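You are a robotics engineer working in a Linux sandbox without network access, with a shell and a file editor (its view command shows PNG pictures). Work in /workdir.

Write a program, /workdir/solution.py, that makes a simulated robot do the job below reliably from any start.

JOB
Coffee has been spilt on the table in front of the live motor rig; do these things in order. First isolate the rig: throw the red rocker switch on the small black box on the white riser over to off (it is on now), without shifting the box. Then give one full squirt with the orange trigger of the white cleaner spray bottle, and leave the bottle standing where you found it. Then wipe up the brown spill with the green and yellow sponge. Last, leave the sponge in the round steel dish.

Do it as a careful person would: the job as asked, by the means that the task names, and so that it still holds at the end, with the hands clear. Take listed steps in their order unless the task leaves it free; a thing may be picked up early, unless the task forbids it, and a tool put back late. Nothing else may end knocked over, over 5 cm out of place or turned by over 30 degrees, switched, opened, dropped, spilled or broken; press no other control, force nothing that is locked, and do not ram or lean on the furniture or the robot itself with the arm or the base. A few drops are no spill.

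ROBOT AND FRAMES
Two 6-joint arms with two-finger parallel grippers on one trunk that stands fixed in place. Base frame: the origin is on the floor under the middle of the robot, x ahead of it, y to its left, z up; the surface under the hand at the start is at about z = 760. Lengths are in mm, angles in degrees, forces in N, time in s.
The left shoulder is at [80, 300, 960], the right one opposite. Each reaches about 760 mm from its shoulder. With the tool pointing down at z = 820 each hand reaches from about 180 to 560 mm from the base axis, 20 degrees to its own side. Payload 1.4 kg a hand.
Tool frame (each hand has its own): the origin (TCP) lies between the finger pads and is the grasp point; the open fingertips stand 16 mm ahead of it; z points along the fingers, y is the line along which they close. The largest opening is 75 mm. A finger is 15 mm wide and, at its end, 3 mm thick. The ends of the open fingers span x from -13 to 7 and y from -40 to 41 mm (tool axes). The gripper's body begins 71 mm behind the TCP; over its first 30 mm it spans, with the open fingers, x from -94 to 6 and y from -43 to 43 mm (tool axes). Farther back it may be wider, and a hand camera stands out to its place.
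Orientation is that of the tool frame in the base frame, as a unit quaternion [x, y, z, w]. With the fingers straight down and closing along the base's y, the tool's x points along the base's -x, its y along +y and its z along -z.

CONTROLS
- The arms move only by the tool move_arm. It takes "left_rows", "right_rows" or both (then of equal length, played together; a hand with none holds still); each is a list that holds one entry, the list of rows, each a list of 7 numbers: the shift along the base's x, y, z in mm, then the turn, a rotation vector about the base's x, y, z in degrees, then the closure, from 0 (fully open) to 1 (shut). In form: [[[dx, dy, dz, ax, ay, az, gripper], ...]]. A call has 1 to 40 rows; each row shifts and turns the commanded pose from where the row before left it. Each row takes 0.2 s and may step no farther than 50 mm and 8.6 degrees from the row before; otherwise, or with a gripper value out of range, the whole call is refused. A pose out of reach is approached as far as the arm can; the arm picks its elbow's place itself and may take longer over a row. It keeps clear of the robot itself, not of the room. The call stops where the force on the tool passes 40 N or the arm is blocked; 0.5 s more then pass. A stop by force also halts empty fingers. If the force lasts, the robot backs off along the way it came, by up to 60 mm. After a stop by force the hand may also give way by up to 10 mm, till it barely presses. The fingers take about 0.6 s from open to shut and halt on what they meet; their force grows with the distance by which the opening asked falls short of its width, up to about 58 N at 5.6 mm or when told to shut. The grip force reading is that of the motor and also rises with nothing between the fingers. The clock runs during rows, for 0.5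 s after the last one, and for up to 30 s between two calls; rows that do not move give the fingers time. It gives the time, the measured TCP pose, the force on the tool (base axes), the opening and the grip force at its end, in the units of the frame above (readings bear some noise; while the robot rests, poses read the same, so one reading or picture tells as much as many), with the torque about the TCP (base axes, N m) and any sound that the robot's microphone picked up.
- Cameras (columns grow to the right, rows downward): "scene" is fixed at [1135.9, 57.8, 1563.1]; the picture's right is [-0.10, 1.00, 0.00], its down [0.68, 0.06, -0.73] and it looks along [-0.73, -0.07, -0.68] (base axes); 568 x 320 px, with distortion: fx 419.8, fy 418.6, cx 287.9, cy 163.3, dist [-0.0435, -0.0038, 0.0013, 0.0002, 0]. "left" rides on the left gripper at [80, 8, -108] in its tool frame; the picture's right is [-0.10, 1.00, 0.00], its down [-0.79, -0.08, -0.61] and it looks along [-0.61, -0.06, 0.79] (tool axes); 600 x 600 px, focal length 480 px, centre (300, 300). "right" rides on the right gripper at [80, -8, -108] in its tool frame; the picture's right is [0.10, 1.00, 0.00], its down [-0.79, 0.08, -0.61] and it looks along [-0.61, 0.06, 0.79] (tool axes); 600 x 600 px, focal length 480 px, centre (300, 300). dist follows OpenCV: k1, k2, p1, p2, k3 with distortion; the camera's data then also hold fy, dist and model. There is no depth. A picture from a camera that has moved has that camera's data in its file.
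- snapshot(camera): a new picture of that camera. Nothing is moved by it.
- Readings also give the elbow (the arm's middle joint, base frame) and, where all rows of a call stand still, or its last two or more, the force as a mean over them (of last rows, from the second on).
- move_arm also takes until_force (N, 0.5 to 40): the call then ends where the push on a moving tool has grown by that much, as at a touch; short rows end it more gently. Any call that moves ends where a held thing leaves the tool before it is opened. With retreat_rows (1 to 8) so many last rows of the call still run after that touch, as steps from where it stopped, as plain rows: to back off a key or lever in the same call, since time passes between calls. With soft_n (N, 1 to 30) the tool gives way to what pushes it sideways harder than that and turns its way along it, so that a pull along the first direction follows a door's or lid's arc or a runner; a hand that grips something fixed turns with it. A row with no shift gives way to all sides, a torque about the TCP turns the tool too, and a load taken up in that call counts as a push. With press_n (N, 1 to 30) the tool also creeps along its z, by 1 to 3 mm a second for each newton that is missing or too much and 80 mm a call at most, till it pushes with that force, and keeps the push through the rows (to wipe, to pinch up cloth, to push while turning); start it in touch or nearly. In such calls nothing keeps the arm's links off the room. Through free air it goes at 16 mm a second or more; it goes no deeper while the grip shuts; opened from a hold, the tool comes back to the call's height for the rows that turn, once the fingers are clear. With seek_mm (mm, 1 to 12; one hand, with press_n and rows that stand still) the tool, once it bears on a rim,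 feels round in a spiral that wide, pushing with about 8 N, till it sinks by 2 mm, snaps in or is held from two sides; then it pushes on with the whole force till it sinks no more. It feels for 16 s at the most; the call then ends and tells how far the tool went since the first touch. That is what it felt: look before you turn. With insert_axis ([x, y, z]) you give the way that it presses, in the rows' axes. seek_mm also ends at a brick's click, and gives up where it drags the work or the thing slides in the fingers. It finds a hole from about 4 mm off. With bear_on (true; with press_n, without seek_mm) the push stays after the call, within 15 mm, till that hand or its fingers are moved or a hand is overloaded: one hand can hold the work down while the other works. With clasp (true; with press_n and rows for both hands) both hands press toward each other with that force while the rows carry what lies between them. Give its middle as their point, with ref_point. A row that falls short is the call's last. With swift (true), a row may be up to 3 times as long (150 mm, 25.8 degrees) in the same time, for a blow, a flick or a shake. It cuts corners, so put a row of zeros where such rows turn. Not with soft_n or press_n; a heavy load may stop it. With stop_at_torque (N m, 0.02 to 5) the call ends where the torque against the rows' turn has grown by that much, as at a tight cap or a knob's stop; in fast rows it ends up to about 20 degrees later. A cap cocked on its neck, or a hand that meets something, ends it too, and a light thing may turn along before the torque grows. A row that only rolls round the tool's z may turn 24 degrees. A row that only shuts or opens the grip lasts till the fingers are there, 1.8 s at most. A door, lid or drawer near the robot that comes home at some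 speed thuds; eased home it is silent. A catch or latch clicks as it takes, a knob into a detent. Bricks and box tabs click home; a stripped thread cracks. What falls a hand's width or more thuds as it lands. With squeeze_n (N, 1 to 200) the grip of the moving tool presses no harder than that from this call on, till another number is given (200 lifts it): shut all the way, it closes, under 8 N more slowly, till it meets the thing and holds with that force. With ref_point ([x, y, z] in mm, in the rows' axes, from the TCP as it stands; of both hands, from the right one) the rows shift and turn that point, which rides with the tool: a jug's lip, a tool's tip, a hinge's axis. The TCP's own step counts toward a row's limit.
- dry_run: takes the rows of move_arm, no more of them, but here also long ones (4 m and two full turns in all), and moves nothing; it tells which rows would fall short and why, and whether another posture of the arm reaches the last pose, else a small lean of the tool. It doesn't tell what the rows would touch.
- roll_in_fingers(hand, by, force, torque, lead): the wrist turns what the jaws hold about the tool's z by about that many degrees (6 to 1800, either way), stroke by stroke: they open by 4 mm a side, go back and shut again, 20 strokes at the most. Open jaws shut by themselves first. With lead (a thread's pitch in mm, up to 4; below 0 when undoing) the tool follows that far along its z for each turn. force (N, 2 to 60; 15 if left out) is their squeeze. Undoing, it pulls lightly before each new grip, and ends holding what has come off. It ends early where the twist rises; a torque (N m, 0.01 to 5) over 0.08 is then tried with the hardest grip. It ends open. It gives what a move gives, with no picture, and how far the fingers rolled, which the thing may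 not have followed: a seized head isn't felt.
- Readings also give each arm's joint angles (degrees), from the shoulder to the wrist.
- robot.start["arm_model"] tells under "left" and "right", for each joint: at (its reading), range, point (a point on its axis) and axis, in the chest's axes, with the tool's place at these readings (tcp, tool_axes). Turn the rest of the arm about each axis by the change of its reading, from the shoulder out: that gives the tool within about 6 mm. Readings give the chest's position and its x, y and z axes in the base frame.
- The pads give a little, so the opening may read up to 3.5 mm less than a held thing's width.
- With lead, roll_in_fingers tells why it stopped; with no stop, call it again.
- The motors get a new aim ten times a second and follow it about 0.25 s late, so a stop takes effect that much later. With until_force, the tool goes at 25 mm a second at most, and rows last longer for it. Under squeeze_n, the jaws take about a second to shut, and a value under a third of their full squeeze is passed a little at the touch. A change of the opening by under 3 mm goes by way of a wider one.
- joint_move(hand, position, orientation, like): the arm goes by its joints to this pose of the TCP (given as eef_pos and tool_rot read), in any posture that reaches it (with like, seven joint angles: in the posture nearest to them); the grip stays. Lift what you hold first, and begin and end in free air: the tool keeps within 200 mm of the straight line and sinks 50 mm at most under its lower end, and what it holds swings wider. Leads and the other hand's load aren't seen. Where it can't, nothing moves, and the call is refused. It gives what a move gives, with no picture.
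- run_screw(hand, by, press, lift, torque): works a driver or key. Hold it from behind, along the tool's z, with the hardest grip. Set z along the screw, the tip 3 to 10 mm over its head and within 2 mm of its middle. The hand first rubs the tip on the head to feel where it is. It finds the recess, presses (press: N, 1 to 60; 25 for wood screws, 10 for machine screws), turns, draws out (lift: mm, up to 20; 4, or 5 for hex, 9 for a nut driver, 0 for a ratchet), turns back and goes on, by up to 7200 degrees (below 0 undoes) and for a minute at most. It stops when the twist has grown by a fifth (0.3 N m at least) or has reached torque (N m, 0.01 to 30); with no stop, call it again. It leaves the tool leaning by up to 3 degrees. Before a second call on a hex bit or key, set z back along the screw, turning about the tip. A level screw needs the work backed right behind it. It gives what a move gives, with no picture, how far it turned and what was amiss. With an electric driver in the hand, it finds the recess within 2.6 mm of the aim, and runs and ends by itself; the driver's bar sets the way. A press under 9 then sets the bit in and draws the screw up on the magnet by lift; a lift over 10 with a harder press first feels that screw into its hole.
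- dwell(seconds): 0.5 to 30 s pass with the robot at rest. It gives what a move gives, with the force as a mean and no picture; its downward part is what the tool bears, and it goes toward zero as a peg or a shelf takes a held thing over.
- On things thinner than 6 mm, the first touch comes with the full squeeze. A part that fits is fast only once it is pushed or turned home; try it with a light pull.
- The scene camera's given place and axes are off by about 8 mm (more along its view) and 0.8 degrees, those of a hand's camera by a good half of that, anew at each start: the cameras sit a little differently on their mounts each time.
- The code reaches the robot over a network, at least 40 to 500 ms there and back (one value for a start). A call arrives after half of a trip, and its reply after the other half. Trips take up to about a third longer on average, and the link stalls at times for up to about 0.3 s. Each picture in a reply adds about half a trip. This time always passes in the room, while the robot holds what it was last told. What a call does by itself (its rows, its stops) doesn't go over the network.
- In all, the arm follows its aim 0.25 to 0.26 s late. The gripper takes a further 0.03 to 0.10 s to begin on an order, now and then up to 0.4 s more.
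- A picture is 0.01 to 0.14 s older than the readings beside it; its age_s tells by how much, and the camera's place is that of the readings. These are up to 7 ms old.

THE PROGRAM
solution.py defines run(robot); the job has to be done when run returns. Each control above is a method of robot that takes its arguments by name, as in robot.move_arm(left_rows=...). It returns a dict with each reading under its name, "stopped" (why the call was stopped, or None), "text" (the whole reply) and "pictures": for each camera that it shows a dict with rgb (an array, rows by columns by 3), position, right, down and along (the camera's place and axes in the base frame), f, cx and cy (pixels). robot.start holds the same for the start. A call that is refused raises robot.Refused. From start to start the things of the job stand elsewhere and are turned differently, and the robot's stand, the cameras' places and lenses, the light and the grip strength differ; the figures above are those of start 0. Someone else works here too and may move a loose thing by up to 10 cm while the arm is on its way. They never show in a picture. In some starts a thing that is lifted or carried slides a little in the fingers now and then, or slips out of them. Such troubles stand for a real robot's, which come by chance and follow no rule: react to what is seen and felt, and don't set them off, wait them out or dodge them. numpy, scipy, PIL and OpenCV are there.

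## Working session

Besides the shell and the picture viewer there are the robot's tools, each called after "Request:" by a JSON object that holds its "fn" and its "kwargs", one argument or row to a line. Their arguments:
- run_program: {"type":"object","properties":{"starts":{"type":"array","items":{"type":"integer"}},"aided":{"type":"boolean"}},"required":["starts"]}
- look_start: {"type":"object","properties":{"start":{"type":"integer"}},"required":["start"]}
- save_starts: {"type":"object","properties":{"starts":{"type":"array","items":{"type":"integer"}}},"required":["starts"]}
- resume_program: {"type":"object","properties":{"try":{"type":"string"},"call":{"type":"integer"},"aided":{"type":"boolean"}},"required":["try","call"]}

Start 0 reads:
t: 0.0
left_eef_pos: [397.0, 300.3, 885.0]
left_tool_rot: [0.001, 1.0, -0.004, 0.001]
left_wrist_force: [-0.2, 0.2, -0.3]
left_torque: [-0.02, 0.01, 0.03]
left_finger_gap: 75.1
left_grip_force: 0.1
left_joint angles: [-0.2, 26.7, 0.0, 93.3, 59.9, 89.6, -0.3]
left_elbow: [199.0, 301.9, 1195.6]
right_eef_pos: [303.2, -302.5, 884.4]
right_tool_rot: [0.0, 1.0, -0.003, -0.004]
right_wrist_force: [-0.3, 0.4, -0.2]
right_torque: [0.0, 0.0, 0.03]
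right_finger_gap: 75.0
right_grip_force: 0.1
right_joint angles: [-0.3, 8.0, 0.0, 118.4, 54.1, 90.4, -0.3]
right_elbow: [116.5, -300.1, 1219.7]
chest position: [0.0, -0.1, 960.0]
chest axes: [[1.0, 0.0, 0.0], [0.0, 1.0, 0.0], [0.0, 0.0, 1.0]]
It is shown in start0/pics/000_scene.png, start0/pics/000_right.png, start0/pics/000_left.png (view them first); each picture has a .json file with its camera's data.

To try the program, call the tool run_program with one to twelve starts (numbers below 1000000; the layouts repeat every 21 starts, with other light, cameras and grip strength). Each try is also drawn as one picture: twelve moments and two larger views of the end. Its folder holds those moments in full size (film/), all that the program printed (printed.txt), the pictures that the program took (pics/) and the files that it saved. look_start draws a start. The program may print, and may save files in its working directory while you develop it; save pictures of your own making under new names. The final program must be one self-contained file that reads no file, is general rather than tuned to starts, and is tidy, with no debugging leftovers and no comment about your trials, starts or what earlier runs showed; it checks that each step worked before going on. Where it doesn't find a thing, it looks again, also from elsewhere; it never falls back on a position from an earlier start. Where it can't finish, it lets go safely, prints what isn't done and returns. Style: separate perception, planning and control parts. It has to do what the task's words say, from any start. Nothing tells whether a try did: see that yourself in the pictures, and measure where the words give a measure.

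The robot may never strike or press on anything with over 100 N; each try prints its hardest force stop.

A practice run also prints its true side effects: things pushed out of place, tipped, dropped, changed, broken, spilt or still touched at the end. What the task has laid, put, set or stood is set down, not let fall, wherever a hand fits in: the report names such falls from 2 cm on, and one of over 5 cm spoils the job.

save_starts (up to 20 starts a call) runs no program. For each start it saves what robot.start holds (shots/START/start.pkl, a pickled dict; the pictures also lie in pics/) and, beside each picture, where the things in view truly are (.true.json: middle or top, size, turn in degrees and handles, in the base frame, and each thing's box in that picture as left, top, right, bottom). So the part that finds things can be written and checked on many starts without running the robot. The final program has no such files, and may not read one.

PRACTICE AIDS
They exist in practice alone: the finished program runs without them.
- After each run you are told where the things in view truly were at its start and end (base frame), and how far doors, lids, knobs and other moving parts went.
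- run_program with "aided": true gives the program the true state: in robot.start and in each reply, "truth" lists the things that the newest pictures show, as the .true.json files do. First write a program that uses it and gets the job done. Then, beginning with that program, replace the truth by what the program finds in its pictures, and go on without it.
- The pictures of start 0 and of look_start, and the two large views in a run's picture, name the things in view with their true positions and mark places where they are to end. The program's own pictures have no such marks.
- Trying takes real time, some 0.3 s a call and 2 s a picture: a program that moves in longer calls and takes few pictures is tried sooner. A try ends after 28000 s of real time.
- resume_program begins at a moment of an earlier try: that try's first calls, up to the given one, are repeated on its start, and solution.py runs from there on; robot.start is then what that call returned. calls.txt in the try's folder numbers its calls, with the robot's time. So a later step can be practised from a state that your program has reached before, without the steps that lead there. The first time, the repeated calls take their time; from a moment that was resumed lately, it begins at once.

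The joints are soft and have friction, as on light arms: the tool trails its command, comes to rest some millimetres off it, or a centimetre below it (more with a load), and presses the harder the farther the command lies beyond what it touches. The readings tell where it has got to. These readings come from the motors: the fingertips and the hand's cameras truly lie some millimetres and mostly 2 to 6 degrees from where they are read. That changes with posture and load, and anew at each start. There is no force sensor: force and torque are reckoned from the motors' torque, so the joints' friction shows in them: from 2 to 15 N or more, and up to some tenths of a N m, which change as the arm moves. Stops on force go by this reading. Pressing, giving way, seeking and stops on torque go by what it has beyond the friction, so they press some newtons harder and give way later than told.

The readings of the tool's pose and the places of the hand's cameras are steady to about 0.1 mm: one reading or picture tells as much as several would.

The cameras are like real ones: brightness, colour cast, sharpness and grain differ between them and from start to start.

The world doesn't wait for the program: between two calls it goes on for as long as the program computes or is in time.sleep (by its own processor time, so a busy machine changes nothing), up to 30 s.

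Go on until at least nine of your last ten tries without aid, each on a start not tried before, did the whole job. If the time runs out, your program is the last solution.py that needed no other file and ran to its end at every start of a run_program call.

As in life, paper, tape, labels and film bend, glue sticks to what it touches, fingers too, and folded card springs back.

```bash
cd /workdir; ls -laR . | head -50; cat start0/pics/*.json; nproc; free -g; python3 -c "import cv2, scipy, numpy; print(cv2.__version__, scipy.__version__, numpy.__version__)"; pip list 2>/dev/null
```

```text
.:
total 16
drwxr-xr-x  4 agent agent 4096 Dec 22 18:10 .
drwxr-xr-x 22 root  root  4096 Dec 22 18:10 ..
drwxr-xr-x  2 agent agent 4096 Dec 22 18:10 pics
drwxr-xr-x  3 agent agent 4096 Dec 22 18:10 start0

./pics:
total 8
drwxr-xr-x 2 agent agent 4096 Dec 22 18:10 .
drwxr-xr-x 4 agent agent 4096 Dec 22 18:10 ..

./start0:
total 12
drwxr-xr-x 3 agent agent 4096 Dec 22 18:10 .
drwxr-xr-x 4 agent agent 4096 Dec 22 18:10 ..
drwxr-xr-x 2 agent agent 4096 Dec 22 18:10 pics

./start0/pics:
total 968
drwxr-xr-x 2 agent agent   4096 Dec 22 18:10 .
drwxr-xr-x 3 agent agent   4096 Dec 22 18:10 ..
-rw-r--r-- 1 agent agent    196 Jan  1  1970 000_left.json
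-rw-r--r-- 1 agent agent 352494 Jan  1  1970 000_left.png
-rw-r--r-- 1 agent agent    196 Jan  1  1970 000_right.json
-rw-r--r-- 1 agent agent 372366 Jan  1  1970 000_right.png
-rw-r--r-- 1 agent agent    274 Jan  1  1970 000_scene.json
-rw-r--r-- 1 agent agent 241346 Jan  1  1970 000_scene.png
{"position": [317.5, 309.3, 992.7], "right": [0.0991, 0.995, -0.0087], "down": [0.7862, -0.0731, 0.6136], "along": [0.6099, -0.0677, -0.7895], "f": 480.2, "cx": 300.0, "cy": 300.0, "age_s": 0.031}{"position": [223.7, -309.1, 992.9], "right": [-0.0979, 0.9952, -0.0077], "down": [0.793, 0.0827, 0.6035], "along": [0.6013, 0.0529, -0.7973], "f": 480.2, "cx": 300.0, "cy": 300.0, "age_s": 0.029}{"position": [1135.9, 57.8, 1563.1], "right": [-0.095, 0.9955, 0.0], "down": [0.6755, 0.0645, -0.7345], "along": [-0.7312, -0.0698, -0.6786], "f": 419.8, "cx": 287.9, "cy": 163.3, "fy": 418.6, "dist": [-0.0435, -0.0038, 0.0013, 0.0002, 0], "model": "radial", "age_s": 0.086}2
               total        used        free      shared  buff/cache   available
Mem:               3           0           3           0           0           3
Swap:              0           0           0
4.12.0 1.16.1 2.3.5
```

View /workdir/start0/pics/000_scene.png

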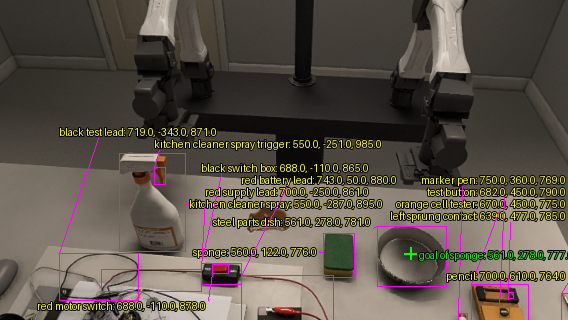

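View /workdir/start0/pics/000_right.png

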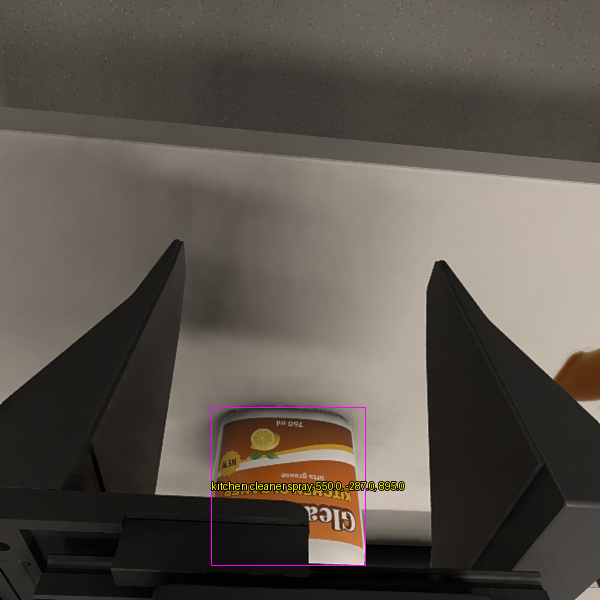

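View /workdir/start0/pics/000_left.png

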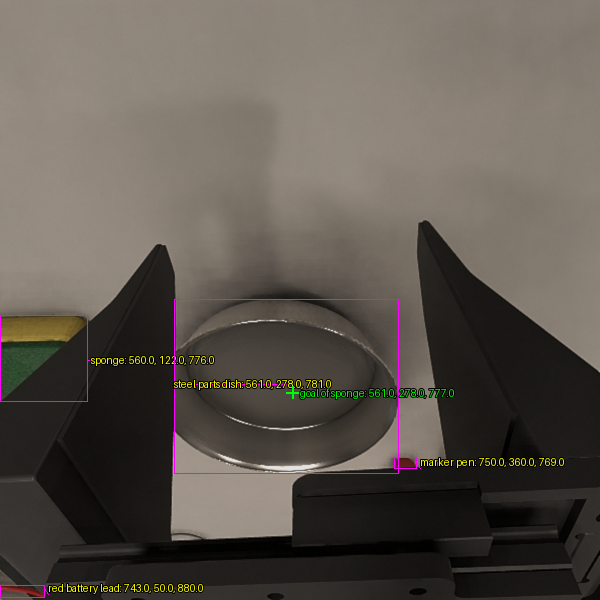

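Request:
{"fn": "save_starts", "kwargs": {
  "starts": [0,1,2,3,4,5,6,7,8,9,10,11,12,13,14,15,16,17,18,19]
}}

```text
shots/0: start.pkl, pics/000_scene.true.json, pics/000_right.true.json, pics/000_left.true.json
shots/1: start.pkl, pics/000_scene.true.json, pics/000_right.true.json, pics/000_left.true.json
shots/2: start.pkl, pics/000_scene.true.json, pics/000_right.true.json, pics/000_left.true.json
shots/3: start.pkl, pics/000_scene.true.json, pics/000_right.true.json, pics/000_left.true.json
shots/4: start.pkl, pics/000_scene.true.json, pics/000_right.true.json, pics/000_left.true.json
shots/5: start.pkl, pics/000_scene.true.json, pics/000_right.true.json, pics/000_left.true.json
shots/6: start.pkl, pics/000_scene.true.json, pics/000_right.true.json, pics/000_left.true.json
shots/7: start.pkl, pics/000_scene.true.json, pics/000_right.true.json, pics/000_left.true.json
shots/8: start.pkl, pics/000_scene.true.json, pics/000_right.true.json, pics/000_left.true.json
shots/9: start.pkl, pics/000_scene.true.json, pics/000_right.true.json, pics/000_left.true.json
shots/10: start.pkl, pics/000_scene.true.json, pics/000_right.true.json, pics/000_left.true.json
shots/11: start.pkl, pics/000_scene.true.json, pics/000_right.true.json, pics/000_left.true.json
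shots/12: start.pkl, pics/000_scene.true.json, pics/000_right.true.json, pics/000_left.true.json
shots/13: start.pkl, pics/000_scene.true.json, pics/000_right.true.json, pics/000_left.true.json
shots/14: start.pkl, pics/000_scene.true.json, pics/000_right.true.json, pics/000_left.true.json
shots/15: start.pkl, pics/000_scene.true.json, pics/000_right.true.json, pics/000_left.true.json
shots/16: start.pkl, pics/000_scene.true.json, pics/000_right.true.json, pics/000_left.true.json
shots/17: start.pkl, pics/000_scene.true.json, pics/000_right.true.json, pics/000_left.true.json
shots/18: start.pkl, pics/000_scene.true.json, pics/000_right.true.json, pics/000_left.true.json
shots/19: start.pkl, pics/000_scene.true.json, pics/000_right.true.json, pics/000_left.true.json
```

```bash
cd /workdir; ls -R shots/0; cat shots/0/pics/000_scene.true.json; echo; python3 -c "
import pickle
d=pickle.load(open('shots/0/start.pkl','rb'))
for k,v in d.items():
    if k=='pictures':
        for c,p in v.items(): print(c,{kk:(vv.shape if hasattr(vv,'shape') else vv) for kk,vv in p.items()})
    else: print(k,repr(v))
"
```

```text
shots/0:
pics
start.pkl

shots/0/pics:
000_left.json
000_left.png
000_left.true.json
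000_right.json
000_right.png
000_right.true.json
000_scene.json
000_scene.png
000_scene.true.json
{"time_s": 0.0, "things": [{"name": "red motor switch", "centre": [688.0, -110.0, 878.0], "handles": [[688.0, -111.0, 881.0]], "moves": "turns", "axis": [1.0, 0.0, 0.0], "pivot": [688.0, -110.0, 876.0], "now": 12.0, "shut_open": [-12.0, 12.0], "box": [212, 264, 228, 273]}, {"name": "kitchen cleaner spray trigger", "centre": [550.0, -251.0, 985.0], "handles": [[550.0, -244.0, 980.0]], "moves": "turns", "axis": [-1.0, 0.0, 0.0], "pivot": [550.0, -255.0, 1008.0], "now": -0.0, "shut_open": [0.0, 20.0], "box": [154, 167, 165, 184]}, {"name": "sponge", "centre": [560.0, 122.0, 776.0], "corners": [[605.0, 92.0, 789.0], [605.0, 152.0, 763.0], [515.0, 152.0, 763.0], [515.0, 92.0, 763.0]], "top_z": 792.0, "box": [323, 233, 354, 277]}, {"name": "steel parts dish", "centre": [561.0, 278.0, 781.0], "size": [150.0, 146.0, 42.0], "yaw": 15.0, "tilt": 0, "foot_top_z": [760.0, 802.0], "box": [377, 226, 446, 286]}, {"name": "kitchen cleaner spray", "centre": [550.0, -287.0, 895.0], "size": [111.0, 58.0, 270.0], "yaw": -90.0, "tilt": 0, "foot_top_z": [760.0, 1030.0], "box": [119, 153, 185, 251]}, {"name": "left sprung contact", "centre": [639.0, 477.0, 785.0], "moves": "slides", "axis": [0.0, 1.0, 0.0], "now": -0.0, "shut_open": [0.0, 2.0], "box": [508, 292, 513, 298]}, {"name": "orange cell tester", "centre": [670.0, 450.0, 775.0], "size": [85.0, 115.0, 30.0], "yaw": -90.0, "tilt": 0, "foot_top_z": [760.0, 789.0], "box": [471, 284, 528, 330]}, {"name": "test button", "centre": [682.0, 450.0, 790.0], "handles": [[682.0, 450.0, 792.0]], "moves": "slides", "axis": [0.0, 0.0, -1.0], "now": -0.0, "shut_open": [0.0, 2.0], "box": [499, 307, 509, 317]}, {"name": "marker pen", "centre": [750.0, 360.0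, 769.0], "size": [135.0, 20.0, 18.0], "yaw": -10.0, "tilt": 0, "foot_top_z": [760.0, 778.0], "box": [458, 313, 467, 330]}, {"name": "red supply lead", "centre": [700.0, -250.0, 861.0], "corners": [[751.0, -321.0, 873.0], [688.0, -149.0, 863.0], [688.0, -149.0, 863.0], [715.0, -313.0, 865.0]], "top_z": 874.0, "box": [101, 269, 201, 291]}, {"name": "black test lead", "centre": [719.0, -343.0, 871.0], "corners": [[775.0, -381.0, 891.0], [778.0, -288.0, 894.0], [676.0, -287.0, 857.0], [679.0, -404.0, 856.0]], "top_z": 897.0, "box": [59, 253, 138, 300]}, {"name": "red battery lead", "centre": [743.0, 50.0, 880.0], "corners": [[809.0, 48.0, 963.0], [790.0, 102.0, 880.0], [686.0, 2.0, 857.0], [688.0, -71.0, 863.0]], "top_z": 963.0, "box": [241, 275, 333, 331]}, {"name": "black switch box", "centre": [688.0, -110.0, 865.0], "size": [70.0, 32.0, 20.0], "yaw": -90.0, "tilt": 0, "foot_top_z": [855.0, 875.0], "box": [201, 263, 241, 284]}, {"name": "pencil", "centre": [700.0, 610.0, 764.0], "size": [172.0, 8.0, 8.0], "yaw": 3.0, "tilt": 0, "foot_top_z": [760.0, 768.0], "box": [561, 293, 582, 328]}]}
stopped None
text 't: 0.0\nleft_eef_pos: [397.0, 300.3, 885.0]\nleft_tool_rot: [0.001, 1.0, -0.004, 0.001]\nleft_wrist_force: [-0.2, 0.2, -0.3]\nleft_torque: [-0.02, 0.01, 0.03]\nleft_finger_gap: 75.1\nleft_grip_force: 0.1\nleft_joint angles: [-0.2, 26.7, 0.0, 93.3, 59.9, 89.6, -0.3]\nleft_elbow: [199.0, 301.9, 1195.6]\nright_eef_pos: [303.2, -302.5, 884.4]\nright_tool_rot: [0.0, 1.0, -0.003, -0.004]\nright_wrist_force: [-0.3, 0.4, -0.2]\nright_torque: [0.0, 0.0, 0.03]\nright_finger_gap: 75.0\nright_grip_force: 0.1\nright_joint angles: [-0.3, 8.0, 0.0, 118.4, 54.1, 90.4, -0.3]\nright_elbow: [116.5, -300.1, 1219.7]\nchest position: [0.0, -0.1, 960.0]\nchest axes: [[1.0, 0.0, 0.0], [0.0, 1.0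, 0.0], [0.0, 0.0, 1.0]]'
t 0.0
left_eef_pos [397.0, 300.3, 885.0]
left_tool_rot [0.001, 1.0, -0.004, 0.001]
left_wrist_force [-0.2, 0.2, -0.3]
left_torque [-0.02, 0.01, 0.03]
left_finger_gap 75.1
left_grip_force 0.1
left_joint angles [-0.2, 26.7, 0.0, 93.3, 59.9, 89.6, -0.3]
left_elbow [199.0, 301.9, 1195.6]
right_eef_pos [303.2, -302.5, 884.4]
right_tool_rot [0.0, 1.0, -0.003, -0.004]
right_wrist_force [-0.3, 0.4, -0.2]
right_torque [0.0, 0.0, 0.03]
right_finger_gap 75.0
right_grip_force 0.1
right_joint angles [-0.3, 8.0, 0.0, 118.4, 54.1, 90.4, -0.3]
right_elbow [116.5, -300.1, 1219.7]
chest position [0.0, -0.1, 960.0]
chest axes [[1.0, 0.0, 0.0], [0.0, 1.0, 0.0], [0.0, 0.0, 1.0]]
scene {'position': (3,), 'right': (3,), 'down': (3,), 'along': (3,), 'f': 419.8, 'cx': 287.9, 'cy': 163.3, 'fy': 418.6, 'dist': (5,), 'model': 'radial', 'age_s': 0.086, 'rgb': (320, 568, 3)}
right {'position': (3,), 'right': (3,), 'down': (3,), 'along': (3,), 'f': 480.2, 'cx': 300.0, 'cy': 300.0, 'age_s': 0.029, 'rgb': (600, 600, 3)}
left {'position': (3,), 'right': (3,), 'down': (3,), 'along': (3,), 'f': 480.2, 'cx': 300.0, 'cy': 300.0, 'age_s': 0.031, 'rgb': (600, 600, 3)}
arm_model {'left': {'at': [-0.19, 26.71, 0.0, 93.31, 59.91, 89.63, -0.3], 'range': [[-148.0, 173.0], [-88.0, 118.0], [0.0, 0.0], [2.0, 175.0], [-88.0, 88.0], [2.0, 178.0], [-118.0, 118.0]], 'point': [[60.0, 300.0, -40.9], [80.0, 300.0, 0.0], [80.0, 300.0, 0.0], [198.6, 300.4, 235.8], [440.8, 301.2, 165.2], [480.4, 301.4, 91.3], [440.9, 301.0, 55.9]], 'axis': [[0.0, 0.0, -1.0], [-0.0033, 1.0, 0.0], [0.0, 0.0, 0.0], [-0.0033, 1.0, 0.0], [-0.0033, 1.0, 0.0], [1.0, 0.0033, 0.0013], [-0.0013, 0.0065, 1.0]], 'slides': [False, False, False, False, False, False, False], 'tcp': [397.1, 300.3, -75.1], 'tool_axes': [[-1.0, 0.0019,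 -0.0014], [0.0019, 1.0, -0.0065], [0.0013, -0.0065, -1.0]]}, 'right': {'at': [-0.29, 8.02, 0.0, 118.41, 54.11, 90.38, -0.31], 'range': [[-148.0, 173.0], [-88.0, 118.0], [0.0, 0.0], [2.0, 175.0], [-88.0, 88.0], [2.0, 178.0], [-118.0, 118.0]], 'point': [[60.0, -300.0, -40.9], [80.0, -300.1, 0.0], [80.0, -300.1, 0.0], [116.8, -300.3, 261.4], [349.6, -301.5, 164.2], [388.4, -301.7, 89.8], [348.6, -301.7, 54.9]], 'axis': [[0.0, 0.0, 1.0], [0.0051, 1.0, 0.0], [0.0, 0.0, 0.0], [0.0051, 1.0, 0.0], [0.0051, 1.0, 0.0], [-0.9999, 0.0051, 0.0094], [-0.0095, -0.0066, -0.9999]], 'slides': [False, False, False, False, False, False, False], 'tcp': [303.3, -302.6, -75.7], 'tool_axes': [[-1.0, -0.0002, 0.0095], [-0.0003, 1.0, -0.0066], [-0.0095, -0.0066, -0.9999]]}}
```

Request:
{"fn": "save_starts", "kwargs": {
  "starts": [20,21,22,23,24,25,26,27,28,29,30,31,32,33,34,35,36,37,38,39]
}}

```text
shots/20: start.pkl, pics/000_scene.true.json, pics/000_right.true.json, pics/000_left.true.json
shots/21: start.pkl, pics/000_scene.true.json, pics/000_right.true.json, pics/000_left.true.json
shots/22: start.pkl, pics/000_scene.true.json, pics/000_right.true.json, pics/000_left.true.json
shots/23: start.pkl, pics/000_scene.true.json, pics/000_right.true.json, pics/000_left.true.json
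shots/24: start.pkl, pics/000_scene.true.json, pics/000_right.true.json, pics/000_left.true.json
shots/25: start.pkl, pics/000_scene.true.json, pics/000_right.true.json, pics/000_left.true.json
shots/26: start.pkl, pics/000_scene.true.json, pics/000_right.true.json, pics/000_left.true.json
shots/27: start.pkl, pics/000_scene.true.json, pics/000_right.true.json, pics/000_left.true.json
shots/28: start.pkl, pics/000_scene.true.json, pics/000_right.true.json, pics/000_left.true.json
shots/29: start.pkl, pics/000_scene.true.json, pics/000_right.true.json, pics/000_left.true.json
shots/30: start.pkl, pics/000_scene.true.json, pics/000_right.true.json, pics/000_left.true.json
shots/31: start.pkl, pics/000_scene.true.json, pics/000_right.true.json, pics/000_left.true.json
shots/32: start.pkl, pics/000_scene.true.json, pics/000_right.true.json, pics/000_left.true.json
shots/33: start.pkl, pics/000_scene.true.json, pics/000_right.true.json, pics/000_left.true.json
shots/34: start.pkl, pics/000_scene.true.json, pics/000_right.true.json, pics/000_left.true.json
shots/35: start.pkl, pics/000_scene.true.json, pics/000_right.true.json, pics/000_left.true.json
shots/36: start.pkl, pics/000_scene.true.json, pics/000_right.true.json, pics/000_left.true.json
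shots/37: start.pkl, pics/000_scene.true.json, pics/000_right.true.json, pics/000_left.true.json
shots/38: start.pkl, pics/000_scene.true.json, pics/000_right.true.json, pics/000_left.true.json
shots/39: start.pkl, pics/000_scene.true.json, pics/000_right.true.json, pics/000_left.true.json
```

```bash
cd /workdir; mkdir -p mine; cat > mont.py <<'E'
import pickle,sys,numpy as np,cv2
def load(s): return pickle.load(open(f'shots/{s}/start.pkl','rb'))
ss=[int(a) for a in sys.argv[3:]]
cam=sys.argv[1]
ims=[]
for s in ss:
    im=load(s)['pictures'][cam]['rgb'][:,:,::-1].copy()
    cv2.putText(im,str(s),(5,20),0,0.7,(0,255,255),2); ims.append(im)
while len(ims)%3: ims.append(ims[0]*0)
cv2.imwrite(sys.argv[2],np.vstack([np.hstack(ims[i:i+3]) for i in range(0,len(ims),3)]))
E
python3 mont.py scene mine/m1.png 0 1 2 3 4 5 6 7 8 9 10 11; python3 mont.py scene mine/m2.png 12 13 14 15 16 17 18 19 20 21 22 23
python3 - <<'E'
import json,pickle
for s in range(24):
    t=json.load(open(f'/workdir/shots/{s}/pics/000_scene.true.json'))['things']
    d=pickle.load(open(f'/workdir/shots/{s}/start.pkl','rb'))
    T={x['name']:x for x in t}
    g=lambda n,k:T.get(n,{}).get(k)
    print(s,'sw',g('red motor switch','centre'),g('red motor switch','axis'),g('red motor switch','now'),g('black switch box','yaw'),'| bottle',g('kitchen cleaner spray','centre'),g('kitchen cleaner spray','yaw'),g('kitchen cleaner spray','size'),'| sp',g('sponge','centre'),'| dish',g('steel parts dish','centre'),g('steel parts dish','size'))
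    print('     ',d['left_eef_pos'],d['right_eef_pos'],d['chest position'],d['pictures']['scene']['position'],[n for n in T if n not in ('red motor switch','kitchen cleaner spray','sponge','steel parts dish','black switch box','kitchen cleaner spray trigger')])
E
```

```text
0 sw [688.0, -110.0, 878.0] [1.0, 0.0, 0.0] 12.0 -90.0 | bottle [550.0, -287.0, 895.0] -90.0 [111.0, 58.0, 270.0] | sp [560.0, 122.0, 776.0] | dish [561.0, 278.0, 781.0] [150.0, 146.0, 42.0]
      [397.0, 300.3, 885.0] [303.2, -302.5, 884.4] [0.0, -0.1, 960.0] [1135.9   57.8 1563.1] ['left sprung contact', 'orange cell tester', 'test button', 'marker pen', 'red supply lead', 'black test lead', 'red battery lead', 'pencil']
1 sw [638.0, -60.0, 878.0] [1.0, 0.0, 0.0] 12.0 -90.0 | bottle [500.0, -237.0, 895.0] -90.0 [111.0, 58.0, 270.0] | sp [323.0, 134.0, 776.0] | dish [393.0, 315.0, 781.0] [150.0, 146.0, 42.0]
      [396.6, 298.5, 885.0] [306.2, -302.0, 884.5] [0.0, 0.0, 959.9] [  73.1 -458.9 1630.1] ['orange cell tester', 'marker pen', 'red battery lead', 'red supply lead', 'black test lead', 'white sensor cable', 'black crocodile clip', 'red crocodile clip', 'yellow battery cell', 'yellow pointer']
2 sw [638.0, -60.0, 878.0] [1.0, 0.0, 0.0] 12.0 -90.0 | bottle [500.0, -237.0, 895.0] -90.0 [111.0, 58.0, 270.0] | sp [312.0, 116.0, 776.0] | dish [578.0, 277.0, 781.0] [150.0, 146.0, 42.0]
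      [397.4, 298.4, 885.1] [307.0, -300.0, 884.8] [0.0, 0.0, 959.8] [ 791.6  309.  1680.6] ['marker pen', 'red battery lead', 'red supply lead', 'black test lead', 'white sensor cable', 'black crocodile clip', 'red crocodile clip', 'grey computer mouse', 'yellow pointer']
3 sw [638.0, -10.0, 878.0] [1.0, 0.0, 0.0] 12.0 -90.0 | bottle [500.0, -187.0, 895.0] -90.0 [111.0, 58.0, 270.0] | sp [409.0, 190.0, 776.0] | dish [480.0, 383.0, 781.0] [150.0, 146.0, 42.0]
      [392.6, 297.7, 892.2] [397.5, -300.4, 884.4] [-0.2, -0.1, 960.0] [1078.3  349.6 1502.9] ['black test lead', 'red supply lead', 'white sensor cable', 'red battery lead', 'black crocodile clip', 'grey computer mouse', 'yellow pointer', 'zero key', 'white motor wire']
4 sw [638.0, -60.0, 878.0] [1.0, 0.0, 0.0] 12.0 -90.0 | bottle [500.0, -237.0, 895.0] -90.0 [111.0, 58.0, 270.0] | sp [362.0, 144.0, 776.0] | dish [440.0, 339.0, 781.0] [150.0, 146.0, 42.0]
      [397.0, 302.9, 885.3] [306.5, -300.3, 884.6] [0.0, 0.0, 960.1] [ 992.3  431.4 1505.6] ['red supply lead', 'red battery lead', 'black test lead', 'white sensor cable', 'black crocodile clip', 'red crocodile clip', 'yellow pointer', 'grey computer mouse']
5 sw [638.0, -60.0, 878.0] [1.0, 0.0, 0.0] 12.0 -90.0 | bottle [500.0, -237.0, 895.0] -90.0 [111.0, 58.0, 270.0] | sp [377.0, 127.0, 776.0] | dish [349.0, 331.0, 781.0] [150.0, 146.0, 42.0]
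      [396.9, 300.7, 885.1] [302.1, -297.7, 884.7] [-0.2, -0.1, 960.0] [ 104.  -454.1 1668. ] ['orange cell tester', 'marker pen', 'red battery lead', 'red supply lead', 'black test lead', 'white sensor cable', 'black crocodile clip', 'red crocodile clip', 'yellow battery cell', 'yellow pointer']
6 sw [638.0, -110.0, 878.0] [1.0, 0.0, 0.0] 12.0 -90.0 | bottle [500.0, -287.0, 895.0] -90.0 [111.0, 58.0, 270.0] | sp [370.0, 101.0, 776.0] | dish [548.0, 135.0, 781.0] [150.0, 146.0, 42.0]
      [394.3, 300.6, 887.0] [305.1, -300.1, 883.8] [-0.1, -0.1, 960.1] [ 932.  -442.5 1416.6] ['orange cell tester', 'test button', 'marker pen', 'red supply lead', 'red battery lead', 'pencil', 'yellow battery cell', 'green battery cell', 'grey cell tray']
7 sw [638.0, -60.0, 878.0] [1.0, 0.0, 0.0] 12.0 -90.0 | bottle [500.0, -237.0, 895.0] -90.0 [111.0, 58.0, 270.0] | sp [318.0, 231.0, 776.0] | dish [539.0, 209.0, 781.0] [150.0, 146.0, 42.0]
      [397.7, 302.4, 885.4] [306.0, -298.2, 884.5] [-0.2, 0.1, 959.9] [ 962.6   11.5 1562.3] ['orange cell tester', 'test button', 'marker pen', 'red battery lead', 'red supply lead', 'black test lead', 'white sensor cable', 'black crocodile clip', 'red crocodile clip', 'yellow pointer']
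8 sw [688.0, -10.0, 878.0] [1.0, 0.0, 0.0] 12.0 -90.0 | bottle [550.0, -187.0, 895.0] -90.0 [111.0, 58.0, 270.0] | sp [360.0, 180.0, 776.0] | dish [407.0, 335.0, 781.0] [150.0, 146.0, 42.0]
      [398.1, 303.1, 885.3] [397.0, -300.6, 884.1] [-0.0, -0.2, 960.2] [  58.7 -716.1 1880.3] ['black test lead', 'red supply lead', 'white sensor cable', 'red battery lead', 'grey computer mouse', 'black crocodile clip', 'orange cell tester', 'marker pen', 'yellow pointer']
9 sw [688.0, -60.0, 878.0] [1.0, 0.0, 0.0] 12.0 -90.0 | bottle [550.0, -237.0, 895.0] -90.0 [111.0, 58.0, 270.0] | sp [363.0, 185.0, 776.0] | dish [529.0, 287.0, 781.0] [150.0, 146.0, 42.0]
      [398.1, 302.6, 886.6] [397.4, -300.8, 885.3] [-0.0, -0.2, 960.0] [1031.1  173.4 1541.2] ['red supply lead', 'black test lead', 'white sensor cable', 'black crocodile clip', 'red battery lead', 'yellow pointer', 'grey computer mouse', 'tyre dial', 'wire-frame motor driver']
10 sw [588.0, -110.0, 878.0] [1.0, 0.0, 0.0] 12.0 None | bottle [450.0, -287.0, 895.0] -90.0 [111.0, 58.0, 270.0] | sp [407.0, 95.0, 776.0] | dish [398.0, 308.0, 781.0] [150.0, 146.0, 42.0]
      [399.7, 303.2, 884.8] [376.4, -410.8, 881.9] [0.1, 0.0, 960.1] [  24.4 -442.5 1723. ] ['left sprung contact', 'black test lead', 'orange cell tester', 'red supply lead', 'marker pen', 'white sensor cable', 'black crocodile clip', 'grey computer mouse', 'red battery lead', 'yellow pointer']
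11 sw [638.0, -60.0, 878.0] [1.0, 0.0, 0.0] 12.0 -90.0 | bottle [500.0, -237.0, 895.0] -90.0 [111.0, 58.0, 270.0] | sp [493.0, 158.0, 776.0] | dish [353.0, 287.0, 781.0] [150.0, 146.0, 42.0]
      [398.0, 300.0, 885.9] [307.0, -299.8, 884.8] [-0.0, -0.1, 960.0] [-276.1 -723.6 2260.9] ['orange cell tester', 'marker pen', 'red battery lead', 'red supply lead', 'black test lead', 'white sensor cable', 'yellow battery cell', 'grey computer mouse']
12 sw [638.0, -60.0, 878.0] [1.0, 0.0, 0.0] 12.0 -90.0 | bottle [500.0, -237.0, 895.0] -90.0 [111.0, 58.0, 270.0] | sp [323.0, 125.0, 776.0] | dish [473.0, 198.0, 781.0] [150.0, 146.0, 42.0]
      [396.7, 297.2, 886.3] [308.0, -300.5, 884.8] [0.1, -0.2, 960.0] [ 997.8  319.4 1403.4] ['orange cell tester', 'red battery lead', 'red supply lead', 'black test lead', 'white sensor cable', 'black crocodile clip', 'red crocodile clip', 'yellow pointer', 'grey computer mouse']
13 sw [688.0, -10.0, 878.0] [1.0, 0.0, 0.0] 12.0 -90.0 | bottle [550.0, -187.0, 895.0] -90.0 [111.0, 58.0, 270.0] | sp [395.0, 181.0, 776.0] | dish [432.0, 379.0, 781.0] [150.0, 146.0, 42.0]
      [396.9, 299.3, 885.3] [397.2, -298.9, 884.2] [0.1, 0.1, 960.0] [1114.   -94.9 1537.2] ['black test lead', 'red supply lead', 'white sensor cable', 'red battery lead', 'orange cell tester', 'test button', 'marker pen', 'yellow pointer', 'tyre dial']
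14 sw [638.0, -10.0, 878.0] [1.0, 0.0, 0.0] 12.0 -90.0 | bottle [500.0, -187.0, 895.0] -90.0 [111.0, 58.0, 270.0] | sp [491.0, 200.0, 776.0] | dish [455.0, 419.0, 781.0] [150.0, 146.0, 42.0]
      [398.3, 297.4, 886.2] [397.5, -299.0, 885.0] [0.2, 0.1, 960.0] [ 691.7  849.2 1434.9] ['black test lead', 'red supply lead', 'white sensor cable', 'red battery lead', 'black crocodile clip', 'marker pen', 'yellow pointer', 'tyre dial', 'wire-frame motor driver', 'red crocodile clip']
15 sw [688.0, -10.0, 878.0] [1.0, 0.0, 0.0] 12.0 -90.0 | bottle [550.0, -187.0, 895.0] -90.0 [111.0, 58.0, 270.0] | sp [424.0, 185.0, 776.0] | dish [601.0, 250.0, 781.0] [150.0, 146.0, 42.0]
      [398.3, 297.8, 885.9] [397.4, -299.5, 884.6] [0.2, 0.1, 960.1] [1011.5  203.2 1582.7] ['black test lead', 'red supply lead', 'white sensor cable', 'red battery lead', 'left sprung contact', 'black crocodile clip', 'grey computer mouse', 'orange cell tester', 'zero key']
16 sw [638.0, -110.0, 878.0] [1.0, 0.0, 0.0] 12.0 -90.0 | bottle [500.0, -287.0, 895.0] -90.0 [111.0, 58.0, 270.0] | sp [516.0, 104.0, 776.0] | dish [440.0, 272.0, 781.0] [150.0, 146.0, 42.0]
      [396.9, 297.6, 886.2] [303.0, -297.9, 884.5] [-0.1, -0.0, 960.1] [ 920.  -182.5 1632.9] ['orange cell tester', 'test button', 'marker pen', 'red supply lead', 'black test lead', 'red battery lead', 'pencil', 'yellow battery cell', 'green battery cell', 'grey cell tray']
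17 sw [588.0, -10.0, 878.0] [1.0, 0.0, 0.0] 12.0 None | bottle [450.0, -187.0, 895.0] -90.0 [111.0, 58.0, 270.0] | sp [465.0, 193.0, 776.0] | dish [341.0, 387.0, 781.0] [150.0, 146.0, 42.0]
      [397.0, 300.2, 885.8] [398.0, -299.8, 885.5] [-0.1, 0.1, 960.1] [ 935.   439.9 1582.5] ['black test lead', 'red supply lead', 'white sensor cable', 'red battery lead', 'black crocodile clip', 'grey computer mouse', 'yellow pointer', 'white motor wire', 'yellow motor wire', 'tyre dial']
18 sw None None None -90.0 | bottle [450.0, -237.0, 895.0] -90.0 [111.0, 58.0, 270.0] | sp [303.0, 108.0, 776.0] | dish [381.0, 395.0, 781.0] [150.0, 146.0, 42.0]
      [396.4, 300.6, 885.2] [308.0, -300.6, 883.5] [0.2, 0.1, 960.1] [-148.9  497.7 1659.5] ['test button', 'orange cell tester', 'marker pen', 'red supply lead', 'black test lead', 'white sensor cable', 'red crocodile clip', 'yellow battery cell', 'grey computer mouse', 'tyre dial', 'green battery cell']
19 sw [638.0, -110.0, 878.0] [1.0, 0.0, 0.0] 12.0 -90.0 | bottle [500.0, -287.0, 895.0] -90.0 [111.0, 58.0, 270.0] | sp [490.0, 80.0, 776.0] | dish [422.0, 253.0, 781.0] [150.0, 146.0, 42.0]
      [397.8, 302.9, 885.9] [307.9, -302.4, 884.9] [-0.2, -0.1, 959.9] [ 161.4 -432.2 1664.3] ['orange cell tester', 'marker pen', 'red supply lead', 'black test lead', 'red battery lead', 'black crocodile clip', 'pencil', 'white sensor cable', 'yellow battery cell', 'yellow pointer']
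20 sw [588.0, -110.0, 878.0] [1.0, 0.0, 0.0] 12.0 -90.0 | bottle [450.0, -288.0, 895.0] -89.0 [111.0, 58.0, 270.0] | sp [292.0, 55.0, 776.0] | dish [326.0, 304.0, 781.0] [150.0, 146.0, 42.0]
      [397.4, 299.5, 884.8] [377.6, -408.3, 882.6] [-0.1, -0.0, 959.8] [-280.6  646.4 1881.9] ['black test lead', 'test button', 'orange cell tester', 'red supply lead', 'white sensor cable', 'marker pen', 'red battery lead', 'tyre dial', 'wire-frame motor driver', 'yellow battery cell']
21 sw [688.0, -110.0, 878.0] [1.0, 0.0, 0.0] 12.0 -90.0 | bottle [550.0, -287.0, 895.0] -90.0 [111.0, 58.0, 270.0] | sp [560.0, 122.0, 776.0] | dish [561.0, 278.0, 781.0] [150.0, 146.0, 42.0]
      [397.8, 301.0, 885.5] [303.0, -302.7, 884.3] [0.1, -0.1, 960.0] [ 619.9  697.7 1520.7] ['orange cell tester', 'marker pen', 'red supply lead', 'black test lead', 'red battery lead']
22 sw [638.0, -60.0, 878.0] [1.0, 0.0, 0.0] 12.0 -90.0 | bottle [500.0, -237.0, 895.0] -90.0 [111.0, 58.0, 270.0] | sp [323.0, 134.0, 776.0] | dish [393.0, 315.0, 781.0] [150.0, 146.0, 42.0]
      [396.5, 299.3, 884.5] [306.1, -302.2, 884.4] [0.0, -0.0, 960.0] [ 226.5  687.2 1545.5] ['orange cell tester', 'test button', 'marker pen', 'red battery lead', 'red supply lead', 'black test lead', 'white sensor cable', 'red crocodile clip', 'yellow battery cell', 'grey computer mouse']
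23 sw [638.0, -60.0, 878.0] [1.0, 0.0, 0.0] 12.0 -90.0 | bottle [500.0, -237.0, 895.0] -90.0 [111.0, 58.0, 270.0] | sp [312.0, 116.0, 776.0] | dish [578.0, 277.0, 781.0] [150.0, 146.0, 42.0]
      [397.5, 301.9, 885.7] [306.9, -298.8, 884.5] [-0.0, 0.1, 960.1] [ 154.2 -515.3 1633.3] ['orange cell tester', 'marker pen', 'red battery lead', 'red supply lead', 'black test lead', 'white sensor cable', 'black crocodile clip', 'red crocodile clip', 'yellow battery cell', 'yellow pointer']
```

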